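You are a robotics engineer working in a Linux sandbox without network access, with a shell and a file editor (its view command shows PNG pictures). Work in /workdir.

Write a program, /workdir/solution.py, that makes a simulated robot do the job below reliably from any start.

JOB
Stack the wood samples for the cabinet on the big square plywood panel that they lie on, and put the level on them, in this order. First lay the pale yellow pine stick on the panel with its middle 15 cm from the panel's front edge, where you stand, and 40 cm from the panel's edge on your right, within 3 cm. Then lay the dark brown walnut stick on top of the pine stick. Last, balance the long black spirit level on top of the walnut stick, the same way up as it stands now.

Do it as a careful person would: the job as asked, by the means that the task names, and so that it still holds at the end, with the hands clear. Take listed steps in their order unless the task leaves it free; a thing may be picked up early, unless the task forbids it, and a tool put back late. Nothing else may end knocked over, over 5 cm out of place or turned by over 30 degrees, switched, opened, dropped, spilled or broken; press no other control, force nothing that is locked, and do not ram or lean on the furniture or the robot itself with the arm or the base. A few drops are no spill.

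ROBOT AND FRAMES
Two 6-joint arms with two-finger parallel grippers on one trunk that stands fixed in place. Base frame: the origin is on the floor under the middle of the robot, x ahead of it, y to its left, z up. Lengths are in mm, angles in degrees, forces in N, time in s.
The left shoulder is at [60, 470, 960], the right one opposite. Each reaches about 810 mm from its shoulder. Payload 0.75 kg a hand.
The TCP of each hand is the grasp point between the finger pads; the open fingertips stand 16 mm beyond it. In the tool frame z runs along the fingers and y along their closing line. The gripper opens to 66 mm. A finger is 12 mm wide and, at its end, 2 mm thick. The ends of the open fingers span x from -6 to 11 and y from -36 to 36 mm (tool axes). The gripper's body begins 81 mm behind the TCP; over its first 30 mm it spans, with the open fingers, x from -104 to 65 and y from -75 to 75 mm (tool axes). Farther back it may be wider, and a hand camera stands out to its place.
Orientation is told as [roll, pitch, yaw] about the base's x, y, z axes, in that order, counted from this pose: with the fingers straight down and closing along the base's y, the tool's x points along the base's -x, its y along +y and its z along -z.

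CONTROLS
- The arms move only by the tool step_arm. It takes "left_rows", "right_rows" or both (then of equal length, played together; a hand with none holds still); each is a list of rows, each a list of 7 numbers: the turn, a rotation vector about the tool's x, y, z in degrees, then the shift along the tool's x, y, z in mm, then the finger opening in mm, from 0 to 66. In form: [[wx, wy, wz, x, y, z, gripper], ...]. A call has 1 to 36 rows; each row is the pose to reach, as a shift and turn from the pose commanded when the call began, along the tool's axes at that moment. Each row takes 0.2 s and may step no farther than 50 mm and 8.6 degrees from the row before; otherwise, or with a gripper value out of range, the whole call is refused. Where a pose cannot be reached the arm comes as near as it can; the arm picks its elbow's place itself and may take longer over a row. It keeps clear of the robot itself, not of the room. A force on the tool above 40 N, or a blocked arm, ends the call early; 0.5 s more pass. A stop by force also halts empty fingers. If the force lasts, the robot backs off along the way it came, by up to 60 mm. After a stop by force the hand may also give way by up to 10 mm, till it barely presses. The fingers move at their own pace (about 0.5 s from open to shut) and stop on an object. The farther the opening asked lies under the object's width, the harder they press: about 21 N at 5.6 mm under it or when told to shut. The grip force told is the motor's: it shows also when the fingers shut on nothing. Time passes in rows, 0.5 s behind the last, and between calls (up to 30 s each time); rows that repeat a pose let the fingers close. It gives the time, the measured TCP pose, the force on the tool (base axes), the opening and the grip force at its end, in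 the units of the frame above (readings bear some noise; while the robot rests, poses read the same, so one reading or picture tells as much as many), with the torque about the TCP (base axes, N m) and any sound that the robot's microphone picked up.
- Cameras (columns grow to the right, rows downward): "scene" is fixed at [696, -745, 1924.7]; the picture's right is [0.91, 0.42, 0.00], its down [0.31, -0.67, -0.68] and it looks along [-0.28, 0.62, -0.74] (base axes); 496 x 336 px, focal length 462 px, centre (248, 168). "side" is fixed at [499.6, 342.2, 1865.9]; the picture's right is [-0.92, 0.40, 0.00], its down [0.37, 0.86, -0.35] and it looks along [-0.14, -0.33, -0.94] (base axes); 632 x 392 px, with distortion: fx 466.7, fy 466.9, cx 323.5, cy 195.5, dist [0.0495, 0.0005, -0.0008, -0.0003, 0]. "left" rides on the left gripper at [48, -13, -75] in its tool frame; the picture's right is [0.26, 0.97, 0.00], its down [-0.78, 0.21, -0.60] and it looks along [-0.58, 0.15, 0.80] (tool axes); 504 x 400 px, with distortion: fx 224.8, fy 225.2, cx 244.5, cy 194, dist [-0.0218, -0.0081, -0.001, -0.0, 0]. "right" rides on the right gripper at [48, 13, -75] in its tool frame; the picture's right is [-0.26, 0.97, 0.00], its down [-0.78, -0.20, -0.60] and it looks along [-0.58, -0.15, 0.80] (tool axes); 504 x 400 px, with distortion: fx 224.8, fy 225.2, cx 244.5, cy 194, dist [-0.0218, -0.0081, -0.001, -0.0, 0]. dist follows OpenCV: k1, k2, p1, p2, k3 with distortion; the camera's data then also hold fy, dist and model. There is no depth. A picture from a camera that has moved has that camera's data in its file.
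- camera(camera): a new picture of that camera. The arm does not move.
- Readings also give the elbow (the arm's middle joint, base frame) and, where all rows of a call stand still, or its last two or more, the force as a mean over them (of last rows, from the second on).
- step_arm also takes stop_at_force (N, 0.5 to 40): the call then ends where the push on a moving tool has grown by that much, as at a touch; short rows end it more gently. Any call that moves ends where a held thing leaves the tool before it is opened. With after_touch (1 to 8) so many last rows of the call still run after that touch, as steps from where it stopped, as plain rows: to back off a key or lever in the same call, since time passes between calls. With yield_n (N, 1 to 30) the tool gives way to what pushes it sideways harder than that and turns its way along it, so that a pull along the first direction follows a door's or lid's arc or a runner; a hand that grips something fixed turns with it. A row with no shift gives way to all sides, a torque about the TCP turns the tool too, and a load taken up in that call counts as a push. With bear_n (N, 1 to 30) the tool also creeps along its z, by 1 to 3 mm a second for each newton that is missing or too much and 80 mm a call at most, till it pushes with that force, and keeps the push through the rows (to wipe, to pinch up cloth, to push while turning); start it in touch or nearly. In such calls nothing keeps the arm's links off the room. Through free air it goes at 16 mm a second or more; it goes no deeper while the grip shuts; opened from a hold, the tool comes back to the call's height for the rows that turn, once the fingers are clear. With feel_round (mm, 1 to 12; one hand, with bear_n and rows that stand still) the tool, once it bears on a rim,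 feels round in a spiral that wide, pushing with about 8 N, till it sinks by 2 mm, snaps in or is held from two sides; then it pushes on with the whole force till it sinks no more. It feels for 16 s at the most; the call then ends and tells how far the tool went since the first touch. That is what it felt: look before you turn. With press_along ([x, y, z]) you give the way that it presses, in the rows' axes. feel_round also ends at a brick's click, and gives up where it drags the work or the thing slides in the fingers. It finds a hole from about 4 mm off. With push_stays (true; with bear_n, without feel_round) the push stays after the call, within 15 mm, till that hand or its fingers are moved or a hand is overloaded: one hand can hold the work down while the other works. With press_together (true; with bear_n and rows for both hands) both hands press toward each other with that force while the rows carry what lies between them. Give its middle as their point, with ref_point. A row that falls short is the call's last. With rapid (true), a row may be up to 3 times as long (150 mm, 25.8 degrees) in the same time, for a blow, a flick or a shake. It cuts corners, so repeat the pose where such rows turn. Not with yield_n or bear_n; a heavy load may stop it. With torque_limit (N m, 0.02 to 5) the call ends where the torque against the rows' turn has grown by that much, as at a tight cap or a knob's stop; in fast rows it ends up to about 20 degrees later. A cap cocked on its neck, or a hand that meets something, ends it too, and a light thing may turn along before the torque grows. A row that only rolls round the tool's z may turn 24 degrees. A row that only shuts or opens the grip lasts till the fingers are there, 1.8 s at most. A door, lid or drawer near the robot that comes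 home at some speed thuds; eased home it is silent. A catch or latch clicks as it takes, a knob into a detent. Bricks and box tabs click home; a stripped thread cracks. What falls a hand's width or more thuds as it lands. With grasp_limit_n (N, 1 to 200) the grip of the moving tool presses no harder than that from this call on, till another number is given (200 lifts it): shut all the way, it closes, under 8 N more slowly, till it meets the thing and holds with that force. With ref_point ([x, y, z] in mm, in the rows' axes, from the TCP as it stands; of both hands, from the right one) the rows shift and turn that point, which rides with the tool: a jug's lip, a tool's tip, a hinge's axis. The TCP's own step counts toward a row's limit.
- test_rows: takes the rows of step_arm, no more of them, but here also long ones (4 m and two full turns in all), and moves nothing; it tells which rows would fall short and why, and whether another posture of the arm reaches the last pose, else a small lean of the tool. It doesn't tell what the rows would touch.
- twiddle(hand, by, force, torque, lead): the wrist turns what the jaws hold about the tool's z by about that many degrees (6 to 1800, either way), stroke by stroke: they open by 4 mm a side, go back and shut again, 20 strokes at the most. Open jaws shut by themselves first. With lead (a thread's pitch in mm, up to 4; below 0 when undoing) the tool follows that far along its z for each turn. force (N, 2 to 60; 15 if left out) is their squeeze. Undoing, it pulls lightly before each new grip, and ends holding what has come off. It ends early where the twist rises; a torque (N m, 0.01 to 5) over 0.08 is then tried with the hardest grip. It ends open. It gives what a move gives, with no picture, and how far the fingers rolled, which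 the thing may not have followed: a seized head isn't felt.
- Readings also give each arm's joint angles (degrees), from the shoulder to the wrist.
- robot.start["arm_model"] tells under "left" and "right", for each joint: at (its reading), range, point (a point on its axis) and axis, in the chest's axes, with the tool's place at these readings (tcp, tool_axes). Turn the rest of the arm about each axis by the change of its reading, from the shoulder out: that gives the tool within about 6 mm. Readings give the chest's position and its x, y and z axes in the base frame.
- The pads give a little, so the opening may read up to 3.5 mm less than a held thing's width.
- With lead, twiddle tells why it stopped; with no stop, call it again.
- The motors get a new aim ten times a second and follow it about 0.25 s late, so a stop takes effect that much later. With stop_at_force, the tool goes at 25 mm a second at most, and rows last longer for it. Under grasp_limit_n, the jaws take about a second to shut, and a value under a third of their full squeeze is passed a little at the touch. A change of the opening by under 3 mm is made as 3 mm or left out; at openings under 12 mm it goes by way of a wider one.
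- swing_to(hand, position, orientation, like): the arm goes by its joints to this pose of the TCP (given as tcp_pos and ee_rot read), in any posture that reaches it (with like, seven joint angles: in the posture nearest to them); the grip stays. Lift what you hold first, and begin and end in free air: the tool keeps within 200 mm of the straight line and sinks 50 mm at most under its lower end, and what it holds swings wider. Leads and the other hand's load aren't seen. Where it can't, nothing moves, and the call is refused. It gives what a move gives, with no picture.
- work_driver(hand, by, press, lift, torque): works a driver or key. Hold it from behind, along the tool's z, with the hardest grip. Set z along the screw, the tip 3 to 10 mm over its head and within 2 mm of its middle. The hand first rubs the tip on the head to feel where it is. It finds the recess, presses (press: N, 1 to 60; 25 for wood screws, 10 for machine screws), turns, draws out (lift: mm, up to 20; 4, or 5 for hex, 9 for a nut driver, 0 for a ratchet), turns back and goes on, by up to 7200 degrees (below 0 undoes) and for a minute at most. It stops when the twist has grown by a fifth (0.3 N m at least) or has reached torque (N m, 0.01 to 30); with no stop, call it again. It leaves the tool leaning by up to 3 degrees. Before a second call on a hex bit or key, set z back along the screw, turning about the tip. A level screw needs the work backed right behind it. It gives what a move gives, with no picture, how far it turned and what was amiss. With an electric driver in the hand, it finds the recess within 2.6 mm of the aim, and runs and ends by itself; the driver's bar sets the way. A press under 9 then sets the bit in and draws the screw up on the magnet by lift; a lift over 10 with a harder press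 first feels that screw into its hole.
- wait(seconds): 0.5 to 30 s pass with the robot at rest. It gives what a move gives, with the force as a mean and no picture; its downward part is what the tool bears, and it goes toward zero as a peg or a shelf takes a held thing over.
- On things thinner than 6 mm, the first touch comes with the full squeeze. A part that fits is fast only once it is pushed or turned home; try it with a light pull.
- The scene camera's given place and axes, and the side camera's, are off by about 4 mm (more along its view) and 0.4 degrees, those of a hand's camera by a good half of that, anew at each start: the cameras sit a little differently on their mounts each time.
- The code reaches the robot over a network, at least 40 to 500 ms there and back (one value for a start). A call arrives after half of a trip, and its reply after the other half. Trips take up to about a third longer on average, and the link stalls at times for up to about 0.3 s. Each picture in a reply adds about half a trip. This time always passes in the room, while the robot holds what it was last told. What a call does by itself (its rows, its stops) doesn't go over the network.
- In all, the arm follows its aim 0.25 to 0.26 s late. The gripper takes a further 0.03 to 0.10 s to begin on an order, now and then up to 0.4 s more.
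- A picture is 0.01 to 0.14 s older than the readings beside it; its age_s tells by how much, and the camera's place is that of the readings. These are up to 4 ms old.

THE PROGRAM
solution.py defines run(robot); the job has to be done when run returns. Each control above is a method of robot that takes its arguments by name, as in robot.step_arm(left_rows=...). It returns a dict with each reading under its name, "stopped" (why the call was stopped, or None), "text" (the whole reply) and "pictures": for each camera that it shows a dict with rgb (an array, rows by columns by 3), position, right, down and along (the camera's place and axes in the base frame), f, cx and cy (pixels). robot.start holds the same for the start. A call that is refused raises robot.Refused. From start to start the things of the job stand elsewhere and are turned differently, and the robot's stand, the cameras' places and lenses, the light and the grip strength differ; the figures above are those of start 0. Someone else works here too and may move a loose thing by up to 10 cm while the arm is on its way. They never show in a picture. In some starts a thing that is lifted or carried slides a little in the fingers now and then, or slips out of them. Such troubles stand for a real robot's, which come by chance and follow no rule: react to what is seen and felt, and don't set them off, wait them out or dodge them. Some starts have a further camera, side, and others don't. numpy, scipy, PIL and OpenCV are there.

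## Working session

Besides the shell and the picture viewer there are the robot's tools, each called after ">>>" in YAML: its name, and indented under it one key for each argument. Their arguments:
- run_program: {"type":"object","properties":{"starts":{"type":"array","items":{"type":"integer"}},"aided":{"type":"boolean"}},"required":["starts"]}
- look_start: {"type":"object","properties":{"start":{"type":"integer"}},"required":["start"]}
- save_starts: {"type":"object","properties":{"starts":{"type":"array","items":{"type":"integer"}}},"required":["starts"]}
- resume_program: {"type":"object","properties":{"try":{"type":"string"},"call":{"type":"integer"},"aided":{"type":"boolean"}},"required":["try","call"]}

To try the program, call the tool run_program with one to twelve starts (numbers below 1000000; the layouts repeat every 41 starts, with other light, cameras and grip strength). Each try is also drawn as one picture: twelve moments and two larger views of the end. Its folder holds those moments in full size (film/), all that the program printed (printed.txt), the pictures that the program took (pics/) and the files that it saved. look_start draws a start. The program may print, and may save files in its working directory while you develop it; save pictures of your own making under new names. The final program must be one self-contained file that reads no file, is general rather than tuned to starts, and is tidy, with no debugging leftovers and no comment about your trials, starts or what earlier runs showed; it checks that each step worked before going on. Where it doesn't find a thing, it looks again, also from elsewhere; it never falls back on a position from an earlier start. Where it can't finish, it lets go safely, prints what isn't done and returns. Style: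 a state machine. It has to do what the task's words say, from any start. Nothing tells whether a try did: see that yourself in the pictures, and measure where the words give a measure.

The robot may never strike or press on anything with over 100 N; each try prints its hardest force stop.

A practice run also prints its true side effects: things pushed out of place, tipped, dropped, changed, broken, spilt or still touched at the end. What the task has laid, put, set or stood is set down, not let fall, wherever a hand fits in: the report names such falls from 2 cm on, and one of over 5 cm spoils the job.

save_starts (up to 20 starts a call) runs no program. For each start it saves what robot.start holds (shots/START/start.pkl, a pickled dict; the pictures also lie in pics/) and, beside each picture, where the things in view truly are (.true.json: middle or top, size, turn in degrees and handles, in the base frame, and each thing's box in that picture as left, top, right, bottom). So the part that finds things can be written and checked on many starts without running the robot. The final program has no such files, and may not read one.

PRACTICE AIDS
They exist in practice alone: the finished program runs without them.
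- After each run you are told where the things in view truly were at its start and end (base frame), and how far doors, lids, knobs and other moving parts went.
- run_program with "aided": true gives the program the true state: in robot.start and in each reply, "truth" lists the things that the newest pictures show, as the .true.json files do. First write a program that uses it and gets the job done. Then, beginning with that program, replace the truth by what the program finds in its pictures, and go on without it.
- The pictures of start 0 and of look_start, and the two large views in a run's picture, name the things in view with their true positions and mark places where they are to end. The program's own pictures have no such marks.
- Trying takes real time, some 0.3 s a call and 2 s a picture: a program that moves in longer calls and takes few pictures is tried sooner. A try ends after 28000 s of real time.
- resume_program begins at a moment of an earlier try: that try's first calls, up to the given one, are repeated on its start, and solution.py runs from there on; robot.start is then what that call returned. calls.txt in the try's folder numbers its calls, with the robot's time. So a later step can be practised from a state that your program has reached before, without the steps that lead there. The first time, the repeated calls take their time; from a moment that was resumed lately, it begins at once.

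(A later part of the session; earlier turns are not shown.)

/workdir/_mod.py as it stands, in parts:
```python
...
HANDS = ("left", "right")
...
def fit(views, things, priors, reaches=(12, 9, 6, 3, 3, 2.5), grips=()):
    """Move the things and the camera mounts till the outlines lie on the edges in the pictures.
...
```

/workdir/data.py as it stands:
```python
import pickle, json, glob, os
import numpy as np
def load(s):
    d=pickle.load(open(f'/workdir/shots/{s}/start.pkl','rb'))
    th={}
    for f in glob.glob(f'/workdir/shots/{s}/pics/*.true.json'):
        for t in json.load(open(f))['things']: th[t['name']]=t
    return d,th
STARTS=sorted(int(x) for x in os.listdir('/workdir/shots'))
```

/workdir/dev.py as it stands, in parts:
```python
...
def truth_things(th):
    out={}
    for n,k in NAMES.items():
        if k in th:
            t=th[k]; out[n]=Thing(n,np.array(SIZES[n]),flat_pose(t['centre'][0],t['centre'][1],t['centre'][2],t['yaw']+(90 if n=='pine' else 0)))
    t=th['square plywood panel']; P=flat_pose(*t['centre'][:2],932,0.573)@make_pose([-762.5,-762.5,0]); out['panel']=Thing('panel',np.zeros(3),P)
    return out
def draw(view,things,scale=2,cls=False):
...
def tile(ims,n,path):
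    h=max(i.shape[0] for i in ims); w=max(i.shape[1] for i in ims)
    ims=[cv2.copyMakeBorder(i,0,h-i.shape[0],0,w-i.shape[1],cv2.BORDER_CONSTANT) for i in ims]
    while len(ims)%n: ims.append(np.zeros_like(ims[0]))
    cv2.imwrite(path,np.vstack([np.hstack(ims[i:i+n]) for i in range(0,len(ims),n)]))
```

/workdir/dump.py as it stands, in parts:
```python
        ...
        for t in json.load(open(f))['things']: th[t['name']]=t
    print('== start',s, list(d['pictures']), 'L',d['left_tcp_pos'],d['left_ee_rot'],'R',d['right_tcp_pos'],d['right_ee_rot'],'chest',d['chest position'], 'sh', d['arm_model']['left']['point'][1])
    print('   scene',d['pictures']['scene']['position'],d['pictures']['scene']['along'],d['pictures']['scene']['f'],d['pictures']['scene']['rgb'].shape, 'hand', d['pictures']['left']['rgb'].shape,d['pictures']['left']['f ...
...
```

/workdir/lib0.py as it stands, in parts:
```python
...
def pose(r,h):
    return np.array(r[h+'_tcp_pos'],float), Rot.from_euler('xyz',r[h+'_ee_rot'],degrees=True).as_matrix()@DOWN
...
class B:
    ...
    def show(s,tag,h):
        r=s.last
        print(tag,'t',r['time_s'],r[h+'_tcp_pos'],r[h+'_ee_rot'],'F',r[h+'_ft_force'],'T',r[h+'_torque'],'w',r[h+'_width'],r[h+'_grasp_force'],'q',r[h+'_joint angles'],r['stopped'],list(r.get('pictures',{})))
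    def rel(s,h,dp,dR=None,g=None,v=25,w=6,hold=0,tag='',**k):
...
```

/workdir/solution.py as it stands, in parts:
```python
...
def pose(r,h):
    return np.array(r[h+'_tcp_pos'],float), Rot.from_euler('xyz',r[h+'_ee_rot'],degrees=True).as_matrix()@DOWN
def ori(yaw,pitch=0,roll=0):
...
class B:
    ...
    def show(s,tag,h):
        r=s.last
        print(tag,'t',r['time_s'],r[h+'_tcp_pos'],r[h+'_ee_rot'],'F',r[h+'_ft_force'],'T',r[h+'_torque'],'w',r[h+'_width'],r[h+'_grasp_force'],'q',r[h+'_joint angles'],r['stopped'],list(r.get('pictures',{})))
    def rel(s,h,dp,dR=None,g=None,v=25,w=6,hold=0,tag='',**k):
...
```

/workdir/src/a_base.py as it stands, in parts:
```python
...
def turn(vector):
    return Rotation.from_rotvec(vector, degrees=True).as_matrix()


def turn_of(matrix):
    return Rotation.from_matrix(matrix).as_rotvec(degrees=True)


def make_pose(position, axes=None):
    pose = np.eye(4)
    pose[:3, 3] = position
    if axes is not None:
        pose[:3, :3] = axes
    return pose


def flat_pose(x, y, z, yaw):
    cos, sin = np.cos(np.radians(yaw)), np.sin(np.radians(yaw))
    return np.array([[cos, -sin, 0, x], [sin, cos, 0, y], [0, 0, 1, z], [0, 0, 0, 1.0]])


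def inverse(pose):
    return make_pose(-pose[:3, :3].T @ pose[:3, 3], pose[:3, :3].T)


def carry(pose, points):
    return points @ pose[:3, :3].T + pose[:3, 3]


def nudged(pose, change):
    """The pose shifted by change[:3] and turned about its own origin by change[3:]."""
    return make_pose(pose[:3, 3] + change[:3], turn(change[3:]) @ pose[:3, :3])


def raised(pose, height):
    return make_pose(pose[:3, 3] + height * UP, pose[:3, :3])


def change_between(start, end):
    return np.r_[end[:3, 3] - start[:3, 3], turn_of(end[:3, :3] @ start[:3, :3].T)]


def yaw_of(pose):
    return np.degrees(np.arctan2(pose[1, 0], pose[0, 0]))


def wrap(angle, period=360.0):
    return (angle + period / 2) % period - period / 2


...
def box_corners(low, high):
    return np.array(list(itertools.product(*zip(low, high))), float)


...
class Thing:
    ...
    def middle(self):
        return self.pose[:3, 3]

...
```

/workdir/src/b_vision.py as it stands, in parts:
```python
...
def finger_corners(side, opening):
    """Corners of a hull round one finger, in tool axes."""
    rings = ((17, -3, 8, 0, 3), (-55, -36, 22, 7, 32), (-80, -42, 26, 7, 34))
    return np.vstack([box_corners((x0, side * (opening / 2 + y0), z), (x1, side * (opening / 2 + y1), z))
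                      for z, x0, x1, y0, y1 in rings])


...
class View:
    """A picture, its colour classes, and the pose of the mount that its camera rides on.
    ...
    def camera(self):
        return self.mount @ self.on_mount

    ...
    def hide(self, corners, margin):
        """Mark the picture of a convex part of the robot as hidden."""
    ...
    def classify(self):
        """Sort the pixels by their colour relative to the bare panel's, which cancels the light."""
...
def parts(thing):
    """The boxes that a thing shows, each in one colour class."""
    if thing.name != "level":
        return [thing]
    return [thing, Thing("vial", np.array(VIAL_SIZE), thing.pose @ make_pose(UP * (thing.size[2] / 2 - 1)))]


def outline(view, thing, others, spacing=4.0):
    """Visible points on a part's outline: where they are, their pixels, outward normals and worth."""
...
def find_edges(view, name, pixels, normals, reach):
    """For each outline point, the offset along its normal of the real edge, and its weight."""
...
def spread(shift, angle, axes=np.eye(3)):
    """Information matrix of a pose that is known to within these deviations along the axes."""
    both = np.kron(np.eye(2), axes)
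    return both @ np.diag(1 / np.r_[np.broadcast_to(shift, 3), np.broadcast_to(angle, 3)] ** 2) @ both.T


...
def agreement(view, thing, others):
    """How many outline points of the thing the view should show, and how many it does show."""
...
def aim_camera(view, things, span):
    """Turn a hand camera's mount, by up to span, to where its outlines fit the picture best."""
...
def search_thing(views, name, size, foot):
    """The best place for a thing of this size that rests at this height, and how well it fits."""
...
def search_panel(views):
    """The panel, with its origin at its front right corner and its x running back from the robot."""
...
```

```bash
cd /workdir; cat > t3.py <<'E'
from dev import *
import sys
from lib0 import pose
np.set_printoptions(precision=1,suppress=True,linewidth=200,floatmode='fixed')
for s in (0,9,22):
    log=pickle.load(open(f'runs/004_start{s}/log.pkl','rb')); d,th=load(s); T=truth_things(th)
    things=list(T.values()); views=[]; qs=[]
    for tag,r in log:
        if 'time_s' in r: last=r
        if ':' in tag:
            c=tag.split(':')[1]; hand=c in HANDS
            v=View(c+str(len(views)),r['pictures'][c],make_pose(*pose(last,c)) if hand else None)
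            if hand:
                for sd in (-1,1): v.hide(carry(v.told,finger_corners(sd,66)),3)
            v.classify()
            if hand: aim_camera(v,things,6)
            pri={t.name:(t.pose,spread((.01,.01,0.01),(0.002,0.002,0.002))) for t in things}; pri[v.name]=(v.told,spread(8,4) if hand else spread(4,.4))
            fit([v],things,pri); views.append(v); qs.append(last[c+'_joint angles'] if hand else None)
    pri={t.name:(t.pose,spread((.5,.5,0.1),(0.02,0.02,0.3))) for t in things}
    for v,q in zip(views,qs): pri[v.name]=(v.told,spread(8,4) if q else spread(4,.4))
    cov=fit(views,things,pri,(3,3,2.5))
    print('start',s,[ (t.name,change_between(T0.pose,t.pose)[[0,1,5]]) for t,T0 in zip(things,truth_things(th).values())])
    res={}
    for v,q in zip(views,qs):
        print('%8s'%v.name,v.told[:3,3].round(),'err',change_between(v.told,v.mount),'sd',np.sqrt(np.diag(cov[v.name])),np.delete(q,2).round() if q else '')
        for t in things:
            for p in parts(t):
                _,px,n,w=outline(v,p,things)
                if len(px):
                    o,ww=find_edges(v,p.name,px,n,3); res.setdefault((v.name[:4],p.name),[]).extend(o[(ww>0.3)&(w[:,0]>.5)])
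    print({k:round(float(np.median(x)),2) for k,x in res.items() if len(x)})
    if s==9: tile([draw(v,things,1) for v in views[4:16]],4,'v/a.png')
E
python3 t3.py
```

```text
start 0 [('pine', array([ 0.1,  1.8, -0.2])), ('walnut', array([-0.5,  0.6, -0.1])), ('level', array([ 0.4, -1.1,  0.3])), ('panel', array([ 0.1, -1.4,  0.1]))]
  scene0 [ 696.0 -745.0 1925.0] err [-0.9 -0.9 -1.1 -0.1  0.1  0.5] sd [3.1 2.3 2.9 0.1 0.2 0.1] 
   side1 [ 500.0  342.0 1866.0] err [-0.8  3.9  2.6 -0.0 -0.1 -0.0] sd [3.0 2.2 1.8 0.1 0.2 0.1] 
   left2 [ 253.0  452.0 1149.0] err [-2.6  6.6  1.8  3.9 -0.8 -1.1] sd [5.1 5.9 6.2 1.3 1.4 0.2] [  5.0 -28.0 100.0   1.0 109.0   5.0]
  right3 [ 251.0 -420.0 1149.0] err [ 0.7 -2.6 -0.6 -1.2 -2.3 -1.3] sd [5.7 6.5 7.7 1.5 1.4 0.3] [ 14.0 -28.0  99.0   1.0 108.0  14.0]
  right4 [ 300.0 -249.0 1121.0] err [ 0.6 -8.5 -0.5  2.5 -2.2 -1.0] sd [0.8 2.8 1.7 0.6 0.2 0.2] [ 43.0  -5.0  84.0  -0.0 101.0  43.0]
  right5 [ 303.0 -250.0 1120.0] err [ 1.1 -0.9  1.7  0.8 -2.4 -1.1] sd [0.9 1.0 1.2 0.2 0.2 0.1] [ 42.0  -5.0  84.0   0.0 100.0   2.0]
  right6 [ 300.0 -248.0 1117.0] err [ 1.3  1.6  3.5  0.5 -2.5 -1.1] sd [0.8 0.6 0.8 0.1 0.2 0.1] [ 43.0  -5.0  85.0  -0.0 100.0 -38.0]
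  right7 [ 299.0 -250.0 1119.0] err [ 0.3 -1.3  5.4  1.3 -1.6 -0.8] sd [1.0 1.3 1.0 0.3 0.2 0.1] [ 44.0 -22.0 104.0  -2.0  73.0   4.0]
  right8 [ 299.0 -251.0 1121.0] err [-1.4 -0.4  1.1 -0.0 -2.7 -1.3] sd [0.7 1.9 1.2 0.4 0.2 0.1] [ 37.0   2.0  77.0  10.0 113.0  40.0]
  right9 [ 332.0  -98.0 1080.0] err [-1.0  3.1  6.6  1.4 -1.9 -1.3] sd [0.8 1.0 0.9 0.3 0.2 0.1] [ 54.0  22.0  56.0  -0.0 102.0  54.0]
 right10 [ 330.0 -100.0 1080.0] err [ 0.8  2.2  9.7  1.4 -1.0 -0.5] sd [1.0 0.8 0.7 0.2 0.2 0.1] [55.0  6.0 81.0 -4.0 73.0 10.0]
 right11 [ 401.0  -49.0 1082.0] err [-5.7  4.8  8.7  0.8 -2.0 -1.1] sd [0.8 0.4 0.5 0.1 0.1 0.2] [52.0 16.0 69.0 -4.0 64.0  8.0]
 right12 [ 401.0  -50.0 1044.0] err [-6.2  5.3  8.7  0.7 -2.0 -0.9] sd [0.8 0.4 0.4 0.1 0.1 0.2] [52.0 17.0 76.0 -5.0 58.0  9.0]
 right13 [ 400.0  -49.0 1082.0] err [-5.3  5.0  8.9  0.8 -1.9 -1.0] sd [0.8 0.4 0.6 0.1 0.1 0.2] [52.0 17.0 68.0 -4.0 65.0  8.0]
 right14 [ 421.0 -151.0 1060.0] err [ 3.1 -1.1  3.8 -0.3 -1.3 -0.8] sd [1.3 0.6 0.4 0.1 0.2 0.2] [ 33.0  10.0  83.0  24.0  68.0 -53.0]
 right15 [ 449.0 -304.0 1083.0] err [ 0.6 -0.7  3.2 -1.3 -2.0 -1.3] sd [2.0 0.6 0.8 0.1 0.3 0.2] [ 15.0   6.0  81.0  18.0  85.0 -66.0]
 right16 [ 450.0 -299.0 1079.0] err [-2.7 -3.7 -1.9  0.8 -3.4 -0.8] sd [2.8 2.2 3.7 0.8 0.5 0.5] [23.0 -0.0 89.0  2.0 72.0 -8.0]
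 right17 [ 449.0 -301.0 1081.0] err [ 1.4 -1.1  2.5  0.4 -2.4 -0.7] sd [7.7 5.9 6.9 2.0 2.4 0.8] [27.0  8.0 76.0 -8.0 89.0 47.0]
 right18 [ 300.0 -249.0 1118.0] err [ 0.6 -6.3  0.6  2.0 -2.2 -0.9] sd [0.8 2.4 1.5 0.5 0.2 0.2] [ 43.0  -5.0  85.0   0.0 101.0  42.0]
{('scen', 'pine'): -0.33, ('scen', 'walnut'): -0.42, ('scen', 'level'): -0.01, ('scen', 'vial'): -0.35, ('scen', 'panel'): 0.03, ('side', 'pine'): -0.01, ('side', 'walnut'): -0.35, ('side', 'level'): 0.02, ('side', 'vial'): -0.69, ('side', 'panel'): 0.01, ('left', 'pine'): 0.02, ('left', 'panel'): -0.0, ('righ', 'panel'): 0.01, ('righ', 'walnut'): -0.3, ('righ', 'level'): -0.07, ('righ', 'vial'): 0.61, ('righ', 'pine'): -0.28}
start 9 [('pine', array([-0.1,  1.3, -0.1])), ('walnut', array([0.2, 0.2, 0.5])), ('level', array([ 0.3, -0.4, -0.3])), ('panel', array([-0.3, -1.3,  0.0]))]
  scene0 [1012.0  -68.0 1525.0] err [ 0.4 -0.3 -4.8  0.2  0.2  0.3] sd [1.1 2.3 1.7 0.1 0.1 0.1] 
   side1 [ 436.0   81.0 1897.0] err [-0.6  3.4  1.1  0.2  0.0  0.2] sd [3.2 2.6 1.3 0.2 0.2 0.1] 
   left2 [ 254.0  453.0 1149.0] err [-0.8  0.5 -0.6  1.6  2.7 -1.0] sd [5.4 7.8 7.8 1.2 1.4 0.2] [  4.0 -28.0 100.0   1.0 109.0   5.0]
  right3 [ 251.0 -419.0 1149.0] err [-1.3  1.4 -3.0  2.2 -2.0  0.4] sd [2.9 4.2 5.0 0.9 0.9 0.2] [ 14.0 -28.0  99.0   1.0 109.0  14.0]
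  right4 [ 302.0 -248.0 1121.0] err [-2.6  1.9  2.4  2.7 -0.5  0.1] sd [0.8 1.5 0.6 0.3 0.2 0.1] [ 43.0  -5.0  84.0   0.0 101.0  42.0]
  right5 [ 301.0 -248.0 1118.0] err [-4.5  4.2  1.4  2.4 -0.7 -0.0] sd [0.9 0.9 0.7 0.2 0.3 0.1] [ 42.0  -5.0  85.0   0.0 101.0   2.0]
  right6 [ 300.0 -250.0 1117.0] err [-4.1  3.2  1.9  2.4 -0.2  0.0] sd [0.8 0.6 0.7 0.1 0.2 0.1] [ 43.0  -5.0  85.0  -0.0 101.0 -38.0]
  right7 [ 300.0 -251.0 1121.0] err [-4.8  3.6  7.6  1.7 -0.2 -0.2] sd [0.8 0.7 1.3 0.2 0.2 0.1] [ 43.0 -22.0 104.0  -1.0  73.0   4.0]
  right8 [ 300.0 -250.0 1120.0] err [-3.0  4.6  1.6  2.3 -0.9 -0.2] sd [1.0 1.2 0.7 0.3 0.3 0.1] [ 37.0   2.0  77.0  10.0 112.0  40.0]
  right9 [ 330.0  -98.0 1079.0] err [-3.2  7.4  1.6  1.6 -0.2 -0.0] sd [0.7 0.5 0.6 0.1 0.2 0.1] [ 54.0  22.0  56.0  -0.0 102.0  54.0]
 right10 [ 329.0 -100.0 1079.0] err [-4.4  5.2  4.3  2.2  0.2 -0.1] sd [0.6 0.5 0.5 0.1 0.2 0.1] [56.0  6.0 81.0 -4.0 73.0 11.0]
 right11 [ 401.0  -50.0 1081.0] err [-1.5 -3.1  5.9  2.7  0.4  0.7] sd [3.3 1.2 1.4 0.4 0.3 0.6] [52.0 16.0 69.0 -4.0 64.0  8.0]
 right12 [ 401.0  -50.0 1046.0] err [ 7.3 -1.3  2.5  3.1  1.0  1.2] sd [4.6 1.1 1.6 0.3 0.4 0.6] [52.0 17.0 76.0 -4.0 58.0  9.0]
 right13 [ 400.0  -49.0 1078.0] err [-1.8 -2.4  5.1  2.6  0.4  0.7] sd [3.7 1.2 1.5 0.4 0.3 0.6] [52.0 17.0 70.0 -4.0 64.0  8.0]
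 right14 [ 421.0 -150.0 1060.0] err [-0.7  1.8  5.5  2.0 -0.6 -1.1] sd [0.8 0.6 0.3 0.1 0.2 0.1] [ 33.0  10.0  82.0  24.0  68.0 -52.0]
 right15 [ 450.0 -302.0 1086.0] err [-2.3 -0.2  5.0  1.9 -1.5 -0.8] sd [0.9 0.5 0.7 0.1 0.2 0.1] [ 15.0   6.0  80.0  18.0  85.0 -66.0]
 right16 [ 451.0 -300.0 1080.0] err [ 0.2 -4.2  5.9  3.7 -0.2  0.8] sd [1.4 1.4 0.6 0.4 0.4 0.4] [22.0 -0.0 89.0  3.0 72.0 -8.0]
 right17 [ 450.0 -299.0 1080.0] err [-0.3  3.0  2.7  2.0 -1.1  0.1] sd [1.0 1.0 0.5 0.3 0.5 0.3] [27.0  8.0 76.0 -7.0 89.0 47.0]
 right18 [ 298.0 -248.0 1120.0] err [-2.4  2.6  2.1  2.6 -0.5  0.1] sd [0.8 1.5 0.6 0.3 0.2 0.1] [ 43.0  -5.0  85.0   0.0 101.0  42.0]
{('scen', 'pine'): -0.15, ('scen', 'walnut'): -0.47, ('scen', 'level'): 0.03, ('scen', 'vial'): -0.65, ('scen', 'panel'): -0.01, ('side', 'pine'): -0.23, ('side', 'walnut'): -0.2, ('side', 'level'): 0.03, ('side', 'vial'): -0.8, ('side', 'panel'): 0.0, ('left', 'pine'): -0.03, ('left', 'panel'): 0.03, ('righ', 'walnut'): -0.38, ('righ', 'panel'): 0.04, ('righ', 'level'): -0.06, ('righ', 'vial'): 1.15, ('righ', 'pine'): -0.06}
start 22 [('pine', array([-0.4,  1.9, -0.1])), ('walnut', array([ 0.3, -0.4,  0.2])), ('level', array([ 0.3, -0.4,  0.2])), ('panel', array([-0.4, -1.2,  0.1]))]
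  scene0 [ 904.0 -277.0 1654.0] err [ 1.6 -2.2 -0.3 -0.2 -0.1  0.1] sd [2.1 2.6 2.4 0.1 0.2 0.1] 
   side1 [ 523.0  172.0 2283.0] err [ 0.6  0.5  2.0 -0.1 -0.1  0.1] sd [3.6 3.4 2.0 0.1 0.2 0.1] 
   left2 [ 252.0  452.0 1148.0] err [-1.2  0.7 -0.4  0.8 -0.9 -2.3] sd [3.2 7.7 7.6 1.3 0.7 0.2] [  5.0 -28.0 100.0   1.0 109.0   5.0]
  right3 [ 252.0 -420.0 1150.0] err [ 2.5  3.9 -3.5  1.1 -1.5  0.6] sd [6.5 3.8 6.0 1.0 1.8 0.2] [ 14.0 -28.0  99.0   1.0 109.0  14.0]
  right4 [ 301.0 -249.0 1120.0] err [ 4.1 -4.4 -4.2  3.5  0.6  0.5] sd [0.8 2.6 1.0 0.5 0.2 0.1] [ 43.0  -5.0  85.0  -0.0 101.0  43.0]
  right5 [ 302.0 -248.0 1120.0] err [ 3.8  3.2 -2.2  2.8  0.6  0.4] sd [0.9 1.1 0.8 0.2 0.3 0.1] [ 43.0  -5.0  84.0  -0.0 101.0   2.0]
  right6 [ 301.0 -250.0 1116.0] err [-0.5  6.1 -2.8  2.7  0.1  0.4] sd [0.8 0.7 0.7 0.1 0.2 0.1] [ 42.0  -5.0  85.0   0.0 101.0 -38.0]
  right7 [ 299.0 -251.0 1123.0] err [ 1.5  3.6 -0.1  2.4 -0.3  0.3] sd [0.8 0.9 0.6 0.1 0.1 0.1] [ 44.0 -22.0 104.0  -2.0  73.0   4.0]
  right8 [ 300.0 -250.0 1120.0] err [ 0.1  0.0 -5.3  2.7 -0.6  0.2] sd [0.7 1.7 0.9 0.4 0.2 0.1] [ 37.0   2.0  77.0  10.0 113.0  40.0]
  right9 [ 333.0  -97.0 1079.0] err [4.9 1.9 3.1 1.7 1.6 0.6] sd [0.6 0.5 0.7 0.1 0.2 0.1] [ 54.0  22.0  56.0  -0.0 102.0  54.0]
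 right10 [ 330.0 -101.0 1079.0] err [2.2 4.4 5.9 1.9 0.6 0.2] sd [0.6 0.6 0.7 0.1 0.2 0.1] [55.0  6.0 81.0 -4.0 73.0 10.0]
 right11 [ 401.0  -49.0 1082.0] err [3.6 4.5 4.9 2.2 0.1 0.3] sd [0.6 0.6 0.4 0.1 0.1 0.1] [52.0 16.0 69.0 -4.0 64.0  8.0]
 right12 [ 401.0  -50.0 1048.0] err [6.6 4.1 3.1 2.5 0.3 0.2] sd [1.2 0.7 0.6 0.2 0.1 0.1] [52.0 16.0 75.0 -4.0 59.0  8.0]
 right13 [ 400.0  -50.0 1079.0] err [3.5 5.0 4.5 2.1 0.2 0.2] sd [0.7 0.6 0.5 0.1 0.1 0.1] [52.0 17.0 69.0 -4.0 65.0  8.0]
 right14 [ 420.0 -150.0 1058.0] err [ 1.3  5.5  6.3  1.8 -0.7 -0.9] sd [0.5 0.4 0.4 0.1 0.1 0.1] [ 33.0  10.0  83.0  24.0  68.0 -52.0]
 right15 [ 450.0 -304.0 1083.0] err [ 2.7  3.3  3.4  1.8 -1.3 -0.3] sd [1.4 1.1 0.9 0.2 0.2 0.2] [ 15.0   6.0  81.0  18.0  85.0 -66.0]
 right16 [ 452.0 -299.0 1080.0] err [ 9.3 -9.4 -7.1  5.2 -0.5  1.5] sd [2.0 1.8 1.6 0.5 0.3 0.4] [22.0 -0.0 88.0  2.0 72.0 -8.0]
 right17 [ 450.0 -300.0 1080.0] err [-0.0  1.7 -0.9  1.4  0.2  0.3] sd [8.0 6.9 7.6 2.2 3.5 1.8] [27.0  8.0 76.0 -7.0 89.0 47.0]
 right18 [ 299.0 -249.0 1120.0] err [ 4.2 -3.2 -4.0  3.3  0.6  0.5] sd [0.8 2.6 1.0 0.5 0.2 0.1] [ 43.0  -5.0  85.0   0.0 101.0  43.0]
{('scen', 'pine'): -0.22, ('scen', 'walnut'): -0.23, ('scen', 'level'): -0.13, ('scen', 'vial'): -0.38, ('scen', 'panel'): 0.01, ('side', 'pine'): -0.35, ('side', 'walnut'): -0.12, ('side', 'level'): -0.01, ('side', 'vial'): -0.66, ('side', 'panel'): -0.03, ('left', 'pine'): 0.0, ('left', 'panel'): 0.01, ('righ', 'walnut'): -0.45, ('righ', 'panel'): 0.0, ('righ', 'level'): -0.06, ('righ', 'vial'): 0.58, ('righ', 'pine'): -0.47}
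```

View /workdir/v/a.png

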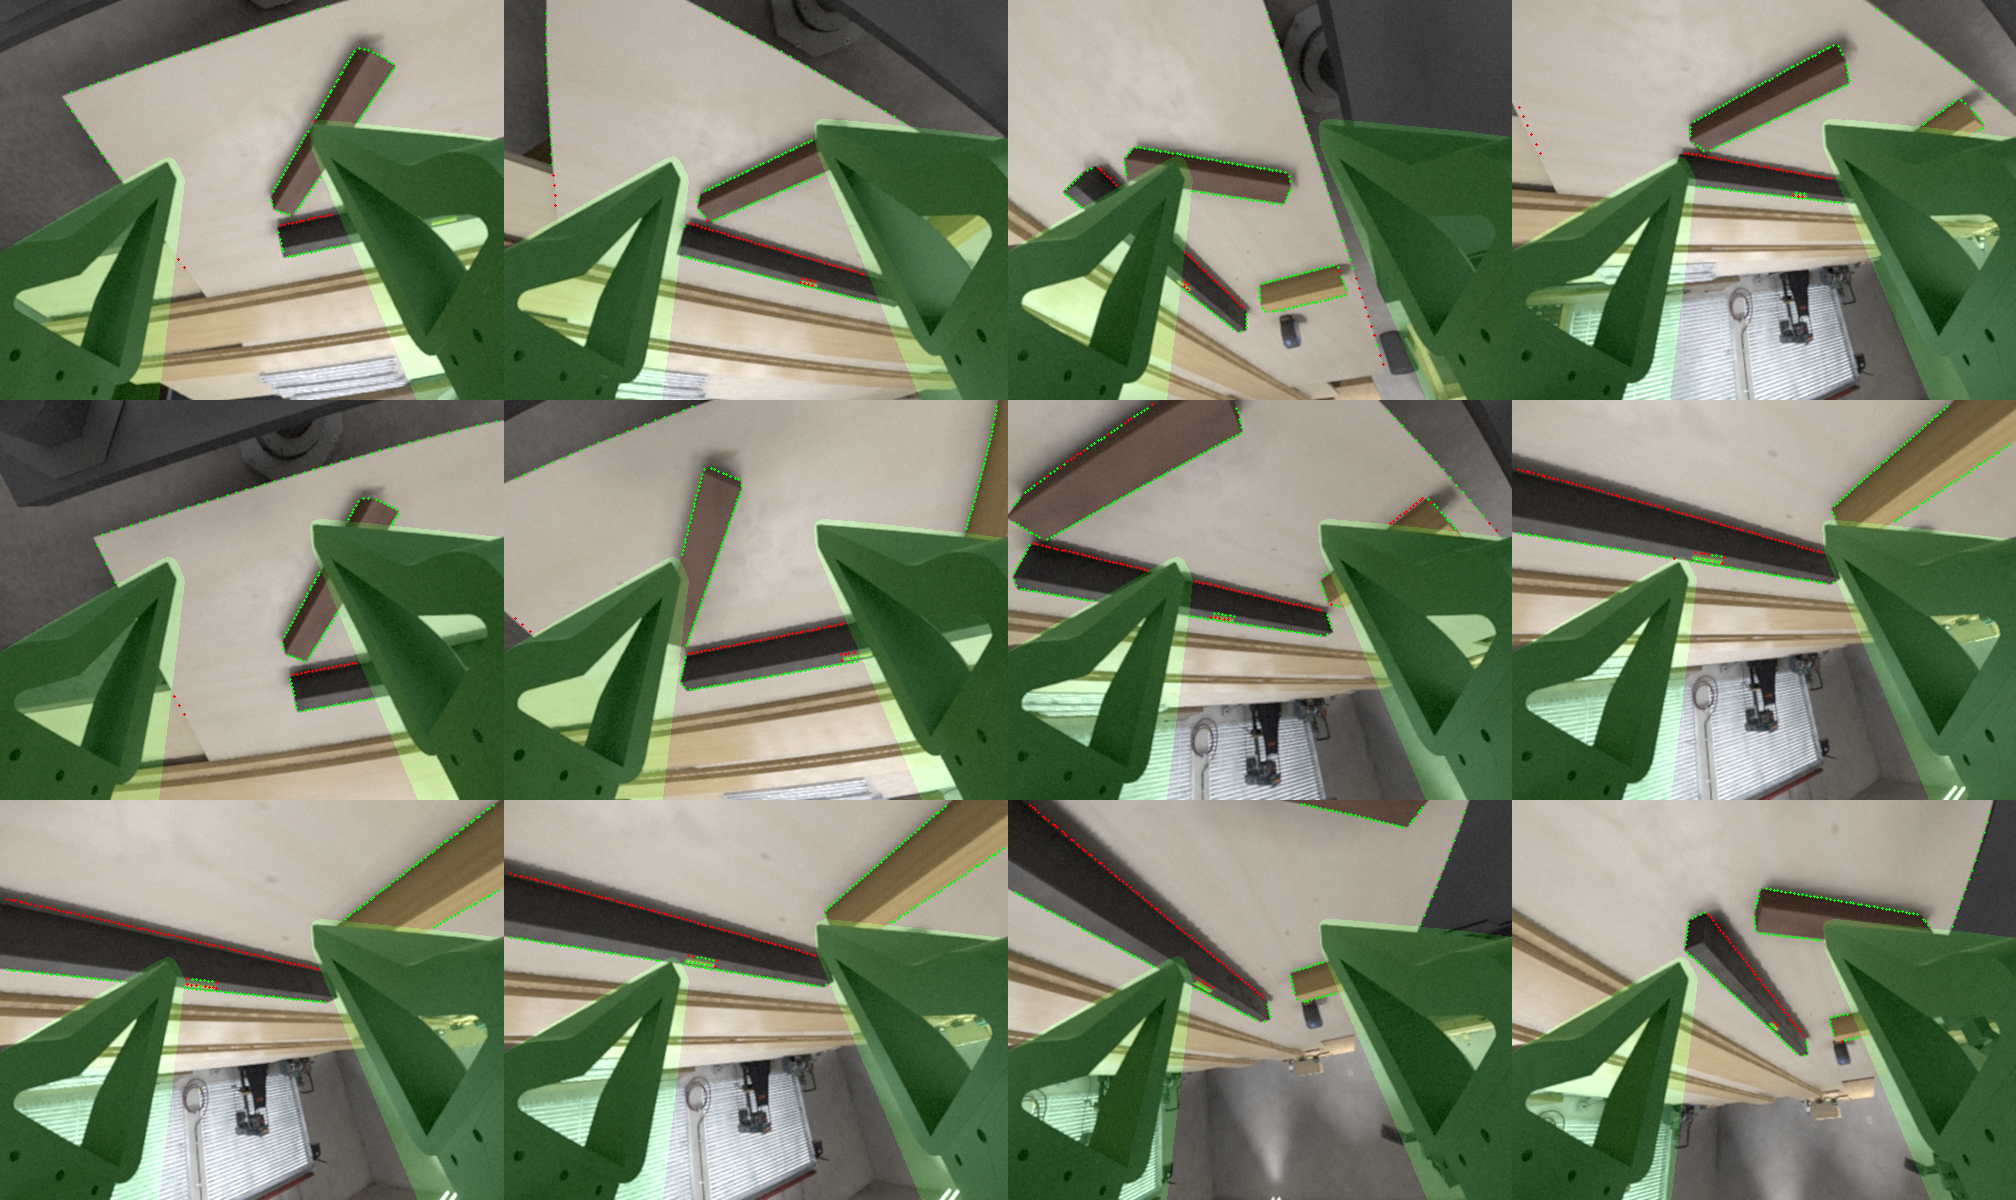

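```bash
cd /workdir/src; cat > c_arm.py <<'E'


# ---------------------------------------------------------------- arms

def tool_axes(heading, pitch=0.0, roll=0.0):
    """Fingers down, leaning by pitch toward the heading, and rolled about the heading."""
    return Rotation.from_euler("ZXY", [heading, roll, -pitch], degrees=True).as_matrix() @ FINGERS_DOWN


def heading_of(tool):
    return np.degrees(np.arctan2(-tool[..., 0, 1], tool[..., 1, 1]))


def gripper_points(opening):
    """Points all over the fingers and the underside of the gripper, in tool axes."""
    points = []
    for side in (-1, 1):
        tip, root, top = finger_corners(side, opening).reshape(3, 8, 3)[:, ::2]
        points += [tip + share * (root - tip) for share in (0, 0.15, 0.3, 0.5, 0.75, 1)] + [top]
    for xs, ys in ((np.linspace(-50, 40, 4), np.linspace(-75, 75, 7)), ((-104, -77, 65), (-40, -13, 13, 40))):
        points.append(list(itertools.product(xs, ys, (-81.0,))))
    return np.vstack(points)


class Arm:
    """One arm: its readings, how far the tool truly lies from them, and what it holds."""

    def __init__(self, hand, start):
        self.hand = hand
        model = start["arm_model"][hand]
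        joints = np.array(model["point"])
        self.shoulder = joints[1] + start["chest position"]
        self.upper = np.linalg.norm(joints[3] - joints[1])
        self.fore = np.linalg.norm(joints[5] - joints[3])
        self.tool_length = np.linalg.norm(model["tcp"] - joints[5])
        self.error = np.zeros(6)
        self.doubt = np.linalg.inv(spread(6.0, 3.0))
        self.opening = FULL_OPENING
        self.held = None
        self.in_tool = None
        self.read(start)
        self.checked_at = self.reading

    def read(self, reply):
        angles = Rotation.from_euler("xyz", reply[self.hand + "_ee_rot"], degrees=True)
        self.reading = make_pose(reply[self.hand + "_tcp_pos"], angles.as_matrix() @ FINGERS_DOWN)
        self.width = reply[self.hand + "_width"]
        self.force = np.array(reply[self.hand + "_ft_force"])
        self.elbow = np.array(reply[self.hand + "_elbow"])
        if self.held:
            self.held.pose = self.tool @ self.in_tool

    @property
    def tool(self):
        return nudged(self.reading, self.error)

    def prior(self):
        """What is known of the tool's true pose; the error drifts as the posture changes."""
        moved = change_between(self.checked_at, self.reading)
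        change = min(1.0, np.linalg.norm(moved[:3]) / 250 + np.linalg.norm(moved[3:]) / 120)
        return self.tool, np.linalg.inv(self.doubt + np.linalg.inv(spread(1 + 4 * change, 0.2 + 0.9 * change)))

    def wrist(self, tools):
        return tools[..., :3, 3] - self.tool_length * tools[..., :3, 2]

    def twist(self, tools):
        """Heading of the tool, counted from the direction in which the arm points."""
        out = self.wrist(tools) - self.shoulder
        return wrap(heading_of(tools) - np.degrees(np.arctan2(out[..., 1], out[..., 0])))

    def slack(self, tools):
        """By how much poses lie within reach and within the joints' ranges (mm; below 0: beyond)."""
        out = self.wrist(tools) - self.shoulder
        span, flat = np.linalg.norm(out, axis=-1), np.linalg.norm(out[..., :2], axis=-1)
        cosine = (span ** 2 + self.fore ** 2 - self.upper ** 2) / (2 * span * self.fore)
        slope = np.arctan2(out[..., 2], flat) - np.arccos(np.clip(cosine, -1, 1))
        fingers = tools[..., :3, 2]
        level = (out[..., :2] * fingers[..., :2]).sum(-1) / flat
        bend = np.degrees(np.arccos(np.clip(np.cos(slope) * level + np.sin(slope) * fingers[..., 2], -1, 1)))
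        return np.min([self.upper + self.fore - span, flat - 130, 3 * (126 - bend), 3 * (bend - 15),
                       3 * (150 - np.abs(self.twist(tools)))], 0)

    def between(self, start, end, step, angle):
        """Poses from start (left out) to end, turning the way round that the wrist allows."""
        swing = wrap(heading_of(end) - heading_of(start))
        swing += 360 * np.round((self.twist(end) - self.twist(start) - swing) / 360)
        rest = turn_of((turn(swing * UP) @ start[:3, :3]).T @ end[:3, :3])
        shift = end[:3, 3] - start[:3, 3]
        count = int(np.ceil(max(np.linalg.norm(shift) / step, (abs(swing) + np.linalg.norm(rest)) / angle, 1)))
        shares = np.arange(1, count + 1)[:, None] / count
        poses = np.tile(np.eye(4), (count, 1, 1))
        poses[:, :3, 3] = start[:3, 3] + shares * shift
        poses[:, :3, :3] = turn(shares * swing * UP) @ start[:3, :3] @ turn(shares * rest)
        return poses

    def through(self, start, waypoints, step, angle):
        return np.vstack([self.between(a, b, step, angle) for a, b in zip([start, *waypoints], waypoints)])

    def hulls(self, with_links=True):
        """Convex pieces that together enclose the arm."""
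        pieces = [carry(self.tool, finger_corners(side, self.width)) for side in (-1, 1)]
        if with_links:
            pieces += [carry(self.tool, box_corners(low, high)) for low, high in (
                ((-50, -78, -130), (35, 78, -75)), ((-108, -35, -145), (65, 35, -70)),
                ((-35, -35, -230), (35, 35, -110)))]
            for a, b in ((self.shoulder, self.elbow), (self.elbow, self.wrist(self.tool))):
                pieces.append(np.vstack([box_corners(end - 38, end + 38) for end in (a, b)]))
        return pieces


class Upset(Exception):
    """A step did not go as planned; the robot has to make itself safe and look again."""


class Body:
    """The robot: moves the arms to true poses and takes pictures."""

    def __init__(self, robot):
        self.robot = robot
        self.arms = {hand: Arm(hand, robot.start) for hand in HANDS}
        self.fixed_cameras = [name for name in robot.start["pictures"] if name not in HANDS]

    def play(self, arm, poses, **options):
        """Play true poses as rows; returns why the arm stopped early, or None."""
        for chunk in np.array_split(poses, -(-len(poses) // 20)):
            into = inverse(arm.reading)
            rows = []
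            for pose in chunk:
                step = into @ make_pose(pose[:3, 3] - arm.error[:3], turn(-arm.error[3:]) @ pose[:3, :3])
                rows.append([float(value) for value in (*turn_of(step[:3, :3]), *step[:3, 3], arm.opening)])
            reply = self.robot.step_arm(**{arm.hand + "_rows": rows}, **options)
            for each in self.arms.values():
                each.read(reply)
            if reply["stopped"]:
                return reply["stopped"]
        return None

    def move(self, arm, waypoints, step=25.0, angle=5.0):
        stopped = self.play(arm, arm.through(arm.tool, waypoints, step, angle))
        if stopped:
            raise Upset(f"the {arm.hand} arm stopped: {stopped}")

    def settle(self, arm, target, tolerance=2.5, tries=3):
        """Work off what the soft joints have left of the way to a pose."""
        for _ in range(tries):
            left = change_between(arm.tool, target)
            if np.linalg.norm(left[:3]) < tolerance and np.linalg.norm(left[3:]) < 0.4 * tolerance:
                return
            self.move(arm, [target], 10.0, 3.0)

    def grip(self, arm, opening, rows=3):
        arm.opening = opening
        return self.play(arm, np.array([arm.tool] * rows))

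    def view(self, name):
        picture = self.robot.camera(camera=name)["pictures"][name]
        arm = self.arms.get(name)
        return View(name, picture, arm.reading if arm else None)
E
cat > d_world.py <<'E'


# ---------------------------------------------------------------- what is where

def resting(pose, shift, angle):
    """Prior for a thing that lies flat at a known height."""
    return pose, spread((shift, shift, 0.1), (0.05, 0.05, angle))


class World:
    """Keeps track of the things, the panel, and the errors of the cameras and arms."""

    def __init__(self, body):
        self.body = body
        self.things = {}
        self.panel = None
        self.mounts = {}
        self.views = []

    def take(self, names):
        views = [self.body.view(name) for name in names]
        for view in views:
            own = self.body.arms.get(view.name)
            view.mount = own.tool if own else self.mounts.get(view.name, view.told)
            for arm in self.body.arms.values():
                for hull in arm.hulls(with_links=arm is not own):
                    view.hide(hull, 3)
            view.classify()
        self.views = views
        return views

    def everything(self):
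        return [*self.things.values(), self.panel]

    def survey(self):
        views = self.take(self.body.fixed_cameras)
        self.panel = search_panel(views)
        for name in ORDER:
            _, self.things[name] = search_thing(views, name, SIZES[name], PANEL_TOP)
        priors = {view.name: (view.told, spread((2, 2, 3), 0.35, view.told[:3, :3])) for view in views}
        priors |= {thing.name: resting(thing.pose, 20, 5) for thing in self.everything()}
        fit(views, self.everything(), priors, (6, 6, 3, 3, 2.5))
        self.mounts = {view.name: view.mount for view in views}

    def look(self, arm, fixed=True):
        """Find the arm's true pose among the things, and the pose of what it holds."""
        views = self.take([arm.hand] + (self.body.fixed_cameras if fixed else []))
        priors = {name: (mount, spread(0.05, 0.005)) for name, mount in self.mounts.items()}
        priors |= {name: resting(thing.pose, 2, 0.7) for name, thing in self.things.items()}
        priors |= {"panel": resting(self.panel.pose, 0.3, 0.05), arm.hand: arm.prior()}
        span = np.sqrt(np.linalg.inv(priors[arm.hand][1]).diagonal()[3:].max())
        aim_camera(views[0], [t for t in self.everything() if t is not arm.held], np.ceil(2 * span + 1))
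        grips = []
        if arm.held:
            arm.held.pose = views[0].mount @ arm.in_tool
            priors[arm.held.name] = (arm.held.pose, spread(100, 50))
            grips = [(arm.hand, arm.held.name, arm.in_tool,
                      spread((4, 2, 3), (1.5, 3, 1.5), arm.held.pose[:3, :3]))]
        covariances = fit(views, self.everything(), priors, grips=grips)
        arm.error = change_between(arm.reading, views[0].mount)
        arm.doubt, arm.checked_at = covariances[arm.hand], arm.reading
        if arm.held:
            arm.in_tool = inverse(arm.tool) @ arm.held.pose
        return {t.name: np.array([agreement(view, t, self.everything()) for view in views])
                for t in self.things.values()}
E
cd ..; cat > rec.py <<'E'


import pickle as _pickle
np.set_printoptions(precision=1, suppress=True, linewidth=220, floatmode='fixed')
class Recorder:
    def __init__(s, robot):
        s.r = robot; s.start = robot.start; s.Refused = robot.Refused; s.log = [('start', {}, robot.start)]; s.f = open('trace.txt', 'w'); s.truth = None
    def note(s, *a):
        print(*a, file=s.f, flush=True)
    def __getattr__(s, name):
        def call(**k):
            r = getattr(s.r, name)(**k); s.log.append((name, k, r))
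            if 'truth' in r and name == 'camera' and k['camera'] == 'scene': s.truth = r['truth']
            if name == 'step_arm':
                h = 'left' if 'left_rows' in k else 'right'; rows = k[h + '_rows']
                s.note(f"   #{len(s.log)-1} t{r['time_s']:.0f} {h[0]} n{len(rows)} g{rows[-1][6]:.0f}", r[h + '_tcp_pos'], r[h + '_ee_rot'], 'F', r[h + '_ft_force'], 'w', r[h + '_width'], r[h + '_grasp_force'], r['stopped'] or '', [v for kk, v in r.items() if 'sound' in kk or 'hear' in kk] or '')
            return r
        return call
    def save(s):
        _pickle.dump(s.log, open('log.pkl', 'wb'))
E
cat > exp1.py <<'E'

def run(robot):
    robot=Recorder(robot); note=robot.note
    try: exp(robot,note)
    finally: robot.save()

def exp(robot,note):
    b=Body(robot); w=World(b)
    L,R=b.arms['left'],b.arms['right']
    b.move(L,[make_pose([200,600,1150],tool_axes(0))],40,8); b.move(R,[make_pose([200,-600,1150],tool_axes(0))],40,8)
    w.survey()
    def look(arm):
        a=w.look(arm); note('LOOK err',arm.error,'sd',np.sqrt(arm.doubt.diagonal()),{k:v.round().astype(int).tolist() for k,v in a.items()})
        for t in w.things.values(): note('     ',t.name,t.middle,'%.1f'%yaw_of(t.pose),t.pose[:2,2]*57.3, [(x['centre'],x['yaw'],x['tilt']) for x in robot.truth if t.name in x['name']])
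        if arm.held: note('     in_tool',arm.in_tool[:3,3],change_between(arm.first,arm.in_tool))
    def grasp_pose(t,arm,s,pitch,depth,roll=0):
        out=t.middle-arm.shoulder; h=yaw_of(t.pose)
        if np.cos(np.radians(h))*out[0]+np.sin(np.radians(h))*out[1]<0: h+=180
        return flat_pose(*t.middle,h)@make_pose([s,0,t.size[2]/2-depth],tool_axes(0,pitch,roll))
    def pick(name,arm,s,pitch,depth,roll=0):
        t=w.things[name]; note('PICK',name,'slack',arm.slack(grasp_pose(t,arm,s,pitch,depth,roll)))
        g=lambda:grasp_pose(t,arm,s,pitch,depth,roll)
        b.move(arm,[raised(g(),100),raised(g(),65)],40,8); look(arm)
        b.move(arm,[raised(g(),depth+28)],15); b.settle(arm,raised(g(),depth+28)); look(arm)
        b.move(arm,[raised(g(),10)],10); b.move(arm,[g()],5); note('  left',change_between(arm.tool,g())); look(arm)
        b.grip(arm,0,5); arm.in_tool=inverse(arm.tool)@t.pose; arm.in_tool[1,3]=0; arm.first=arm.in_tool; arm.held=t; look(arm)
    def place(arm,target,lift):
        t=arm.held; note('PLACE',t.name)
        if abs(wrap(yaw_of(target)-yaw_of(t.pose)))>90: target=target@flat_pose(0,0,0,180)
        g=lambda:target@inverse(arm.in_tool)
        b.move(arm,[raised(arm.tool,lift)],10); look(arm)
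        b.move(arm,[raised(g(),30)],20,4); b.settle(arm,raised(g(),30)); look(arm)
        b.move(arm,[raised(g(),12)],5); look(arm)
        b.move(arm,[raised(g(),6)],3); note('  left',change_between(arm.tool,g()))
        for i in range(5):
            b.play(arm,np.array([raised(arm.tool,-1.5),raised(arm.tool,-3)])); note('  left',change_between(arm.tool,g()))
        look(arm)
        arm.held=None; t.pose=flat_pose(*t.middle[:2],target[2,3],yaw_of(t.pose))
        b.grip(arm,66,4); b.move(arm,[raised(arm.tool,50)],10); look(arm)
    goal=carry(w.panel.pose,np.array([150,400,0.]))
    pick('pine',L,0,25,18)
    place(L,flat_pose(goal[0],goal[1],955,-20),40)
    b.move(L,[raised(L.tool,50),make_pose([200,600,1150],tool_axes(0))],40,8)
    pick('walnut',R,-20,20,8)
    P=w.things['pine'].pose
    place(R,flat_pose(P[0,3],P[1,3],932+46+15.5,yaw_of(P)),75)
    b.move(R,[raised(R.tool,30)])
    pick('level',R,-180,20,18)
    t=R.held
    b.move(R,[raised(R.tool,6)],3); look(R)
    ax=t.pose[:3,0]*np.sign(t.pose[1,0]); ax[2]=0
    b.move(R,[make_pose(R.tool[:3,3]-170*ax,R.tool[:3,:3])],15); look(R)
    b.move(R,[raised(R.tool,-4)],3); R.held=None; t.pose=flat_pose(*t.middle[:2],955,yaw_of(t.pose))
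    b.grip(R,66,4); b.move(R,[raised(R.tool,50)],10); look(R)
    pick('level',R,0,25,18)
    P=w.things['walnut'].pose
    place(R,flat_pose(P[0,3],P[1,3],932+46+31+23,yaw_of(P)),100)
E
cat src/[a-y]_*.py rec.py exp1.py > solution.py
```

```text
(no output)
```

>>> run_program:
  starts: [9]
  aided: true

```text
start 9: the program crashed; ended at 126 s after 158 calls; force stops 1, the hardest at 40 N; side effects: level is still touched; picture: runs/005_start9/film.png
truly, at the start (base frame, mm): pine offcut middle [365.0, 150.0, 955.0], turned -90.0 degrees; square plywood panel middle [1014.0, 339.0, 926.0], turned -89.0 degrees; walnut offcut middle [389.0, -164.0, 947.0], turned -37.0 degrees; spirit level middle [540.0, -2.0, 955.0], turned 90.0 degrees; tape measure middle [450.0, 330.0, 965.0], turned -90.0 degrees
truly, at the end (base frame, mm): pine offcut middle [396.0, -31.0, 955.0], turned -111.0 degrees; square plywood panel middle [1014.0, 339.0, 926.0], turned -89.0 degrees; walnut offcut middle [389.0, -164.0, 947.0], turned -37.0 degrees; spirit level middle [463.0, -170.0, 1033.0], turned 104.0 degrees; tape measure middle [450.0, 330.0, 965.0], turned -90.0 degrees
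Traceback (most recent call last):
  File "solution.py", line 712, in run
    try: exp(robot,note)
         ~~~^^^^^^^^^^^^
  File "solution.py", line 765, in exp
    place(R,flat_pose(P[0,3],P[1,3],932+46+31+23,yaw_of(P)),100)
    ~~~~~^^^^^^^^^^^^^^^^^^^^^^^^^^^^^^^^^^^^^^^^^^^^^^^^^^^^^^^
  File "solution.py", line 740, in place
    b.move(arm,[raised(g(),30)],20,4); b.settle(arm,raised(g(),30)); look(arm)
    ~~~~~~^^^^^^^^^^^^^^^^^^^^^^^^^^^
  File "solution.py", line 606, in move
    raise Upset(f"the {arm.hand} arm stopped: {stopped}")
<run_path>.Upset: the right arm stopped: stopped in row 13 (right hand): the force on the tool passed its limit at 40 N (the readings are from after the stop); the commanded pose is now the measured one
```

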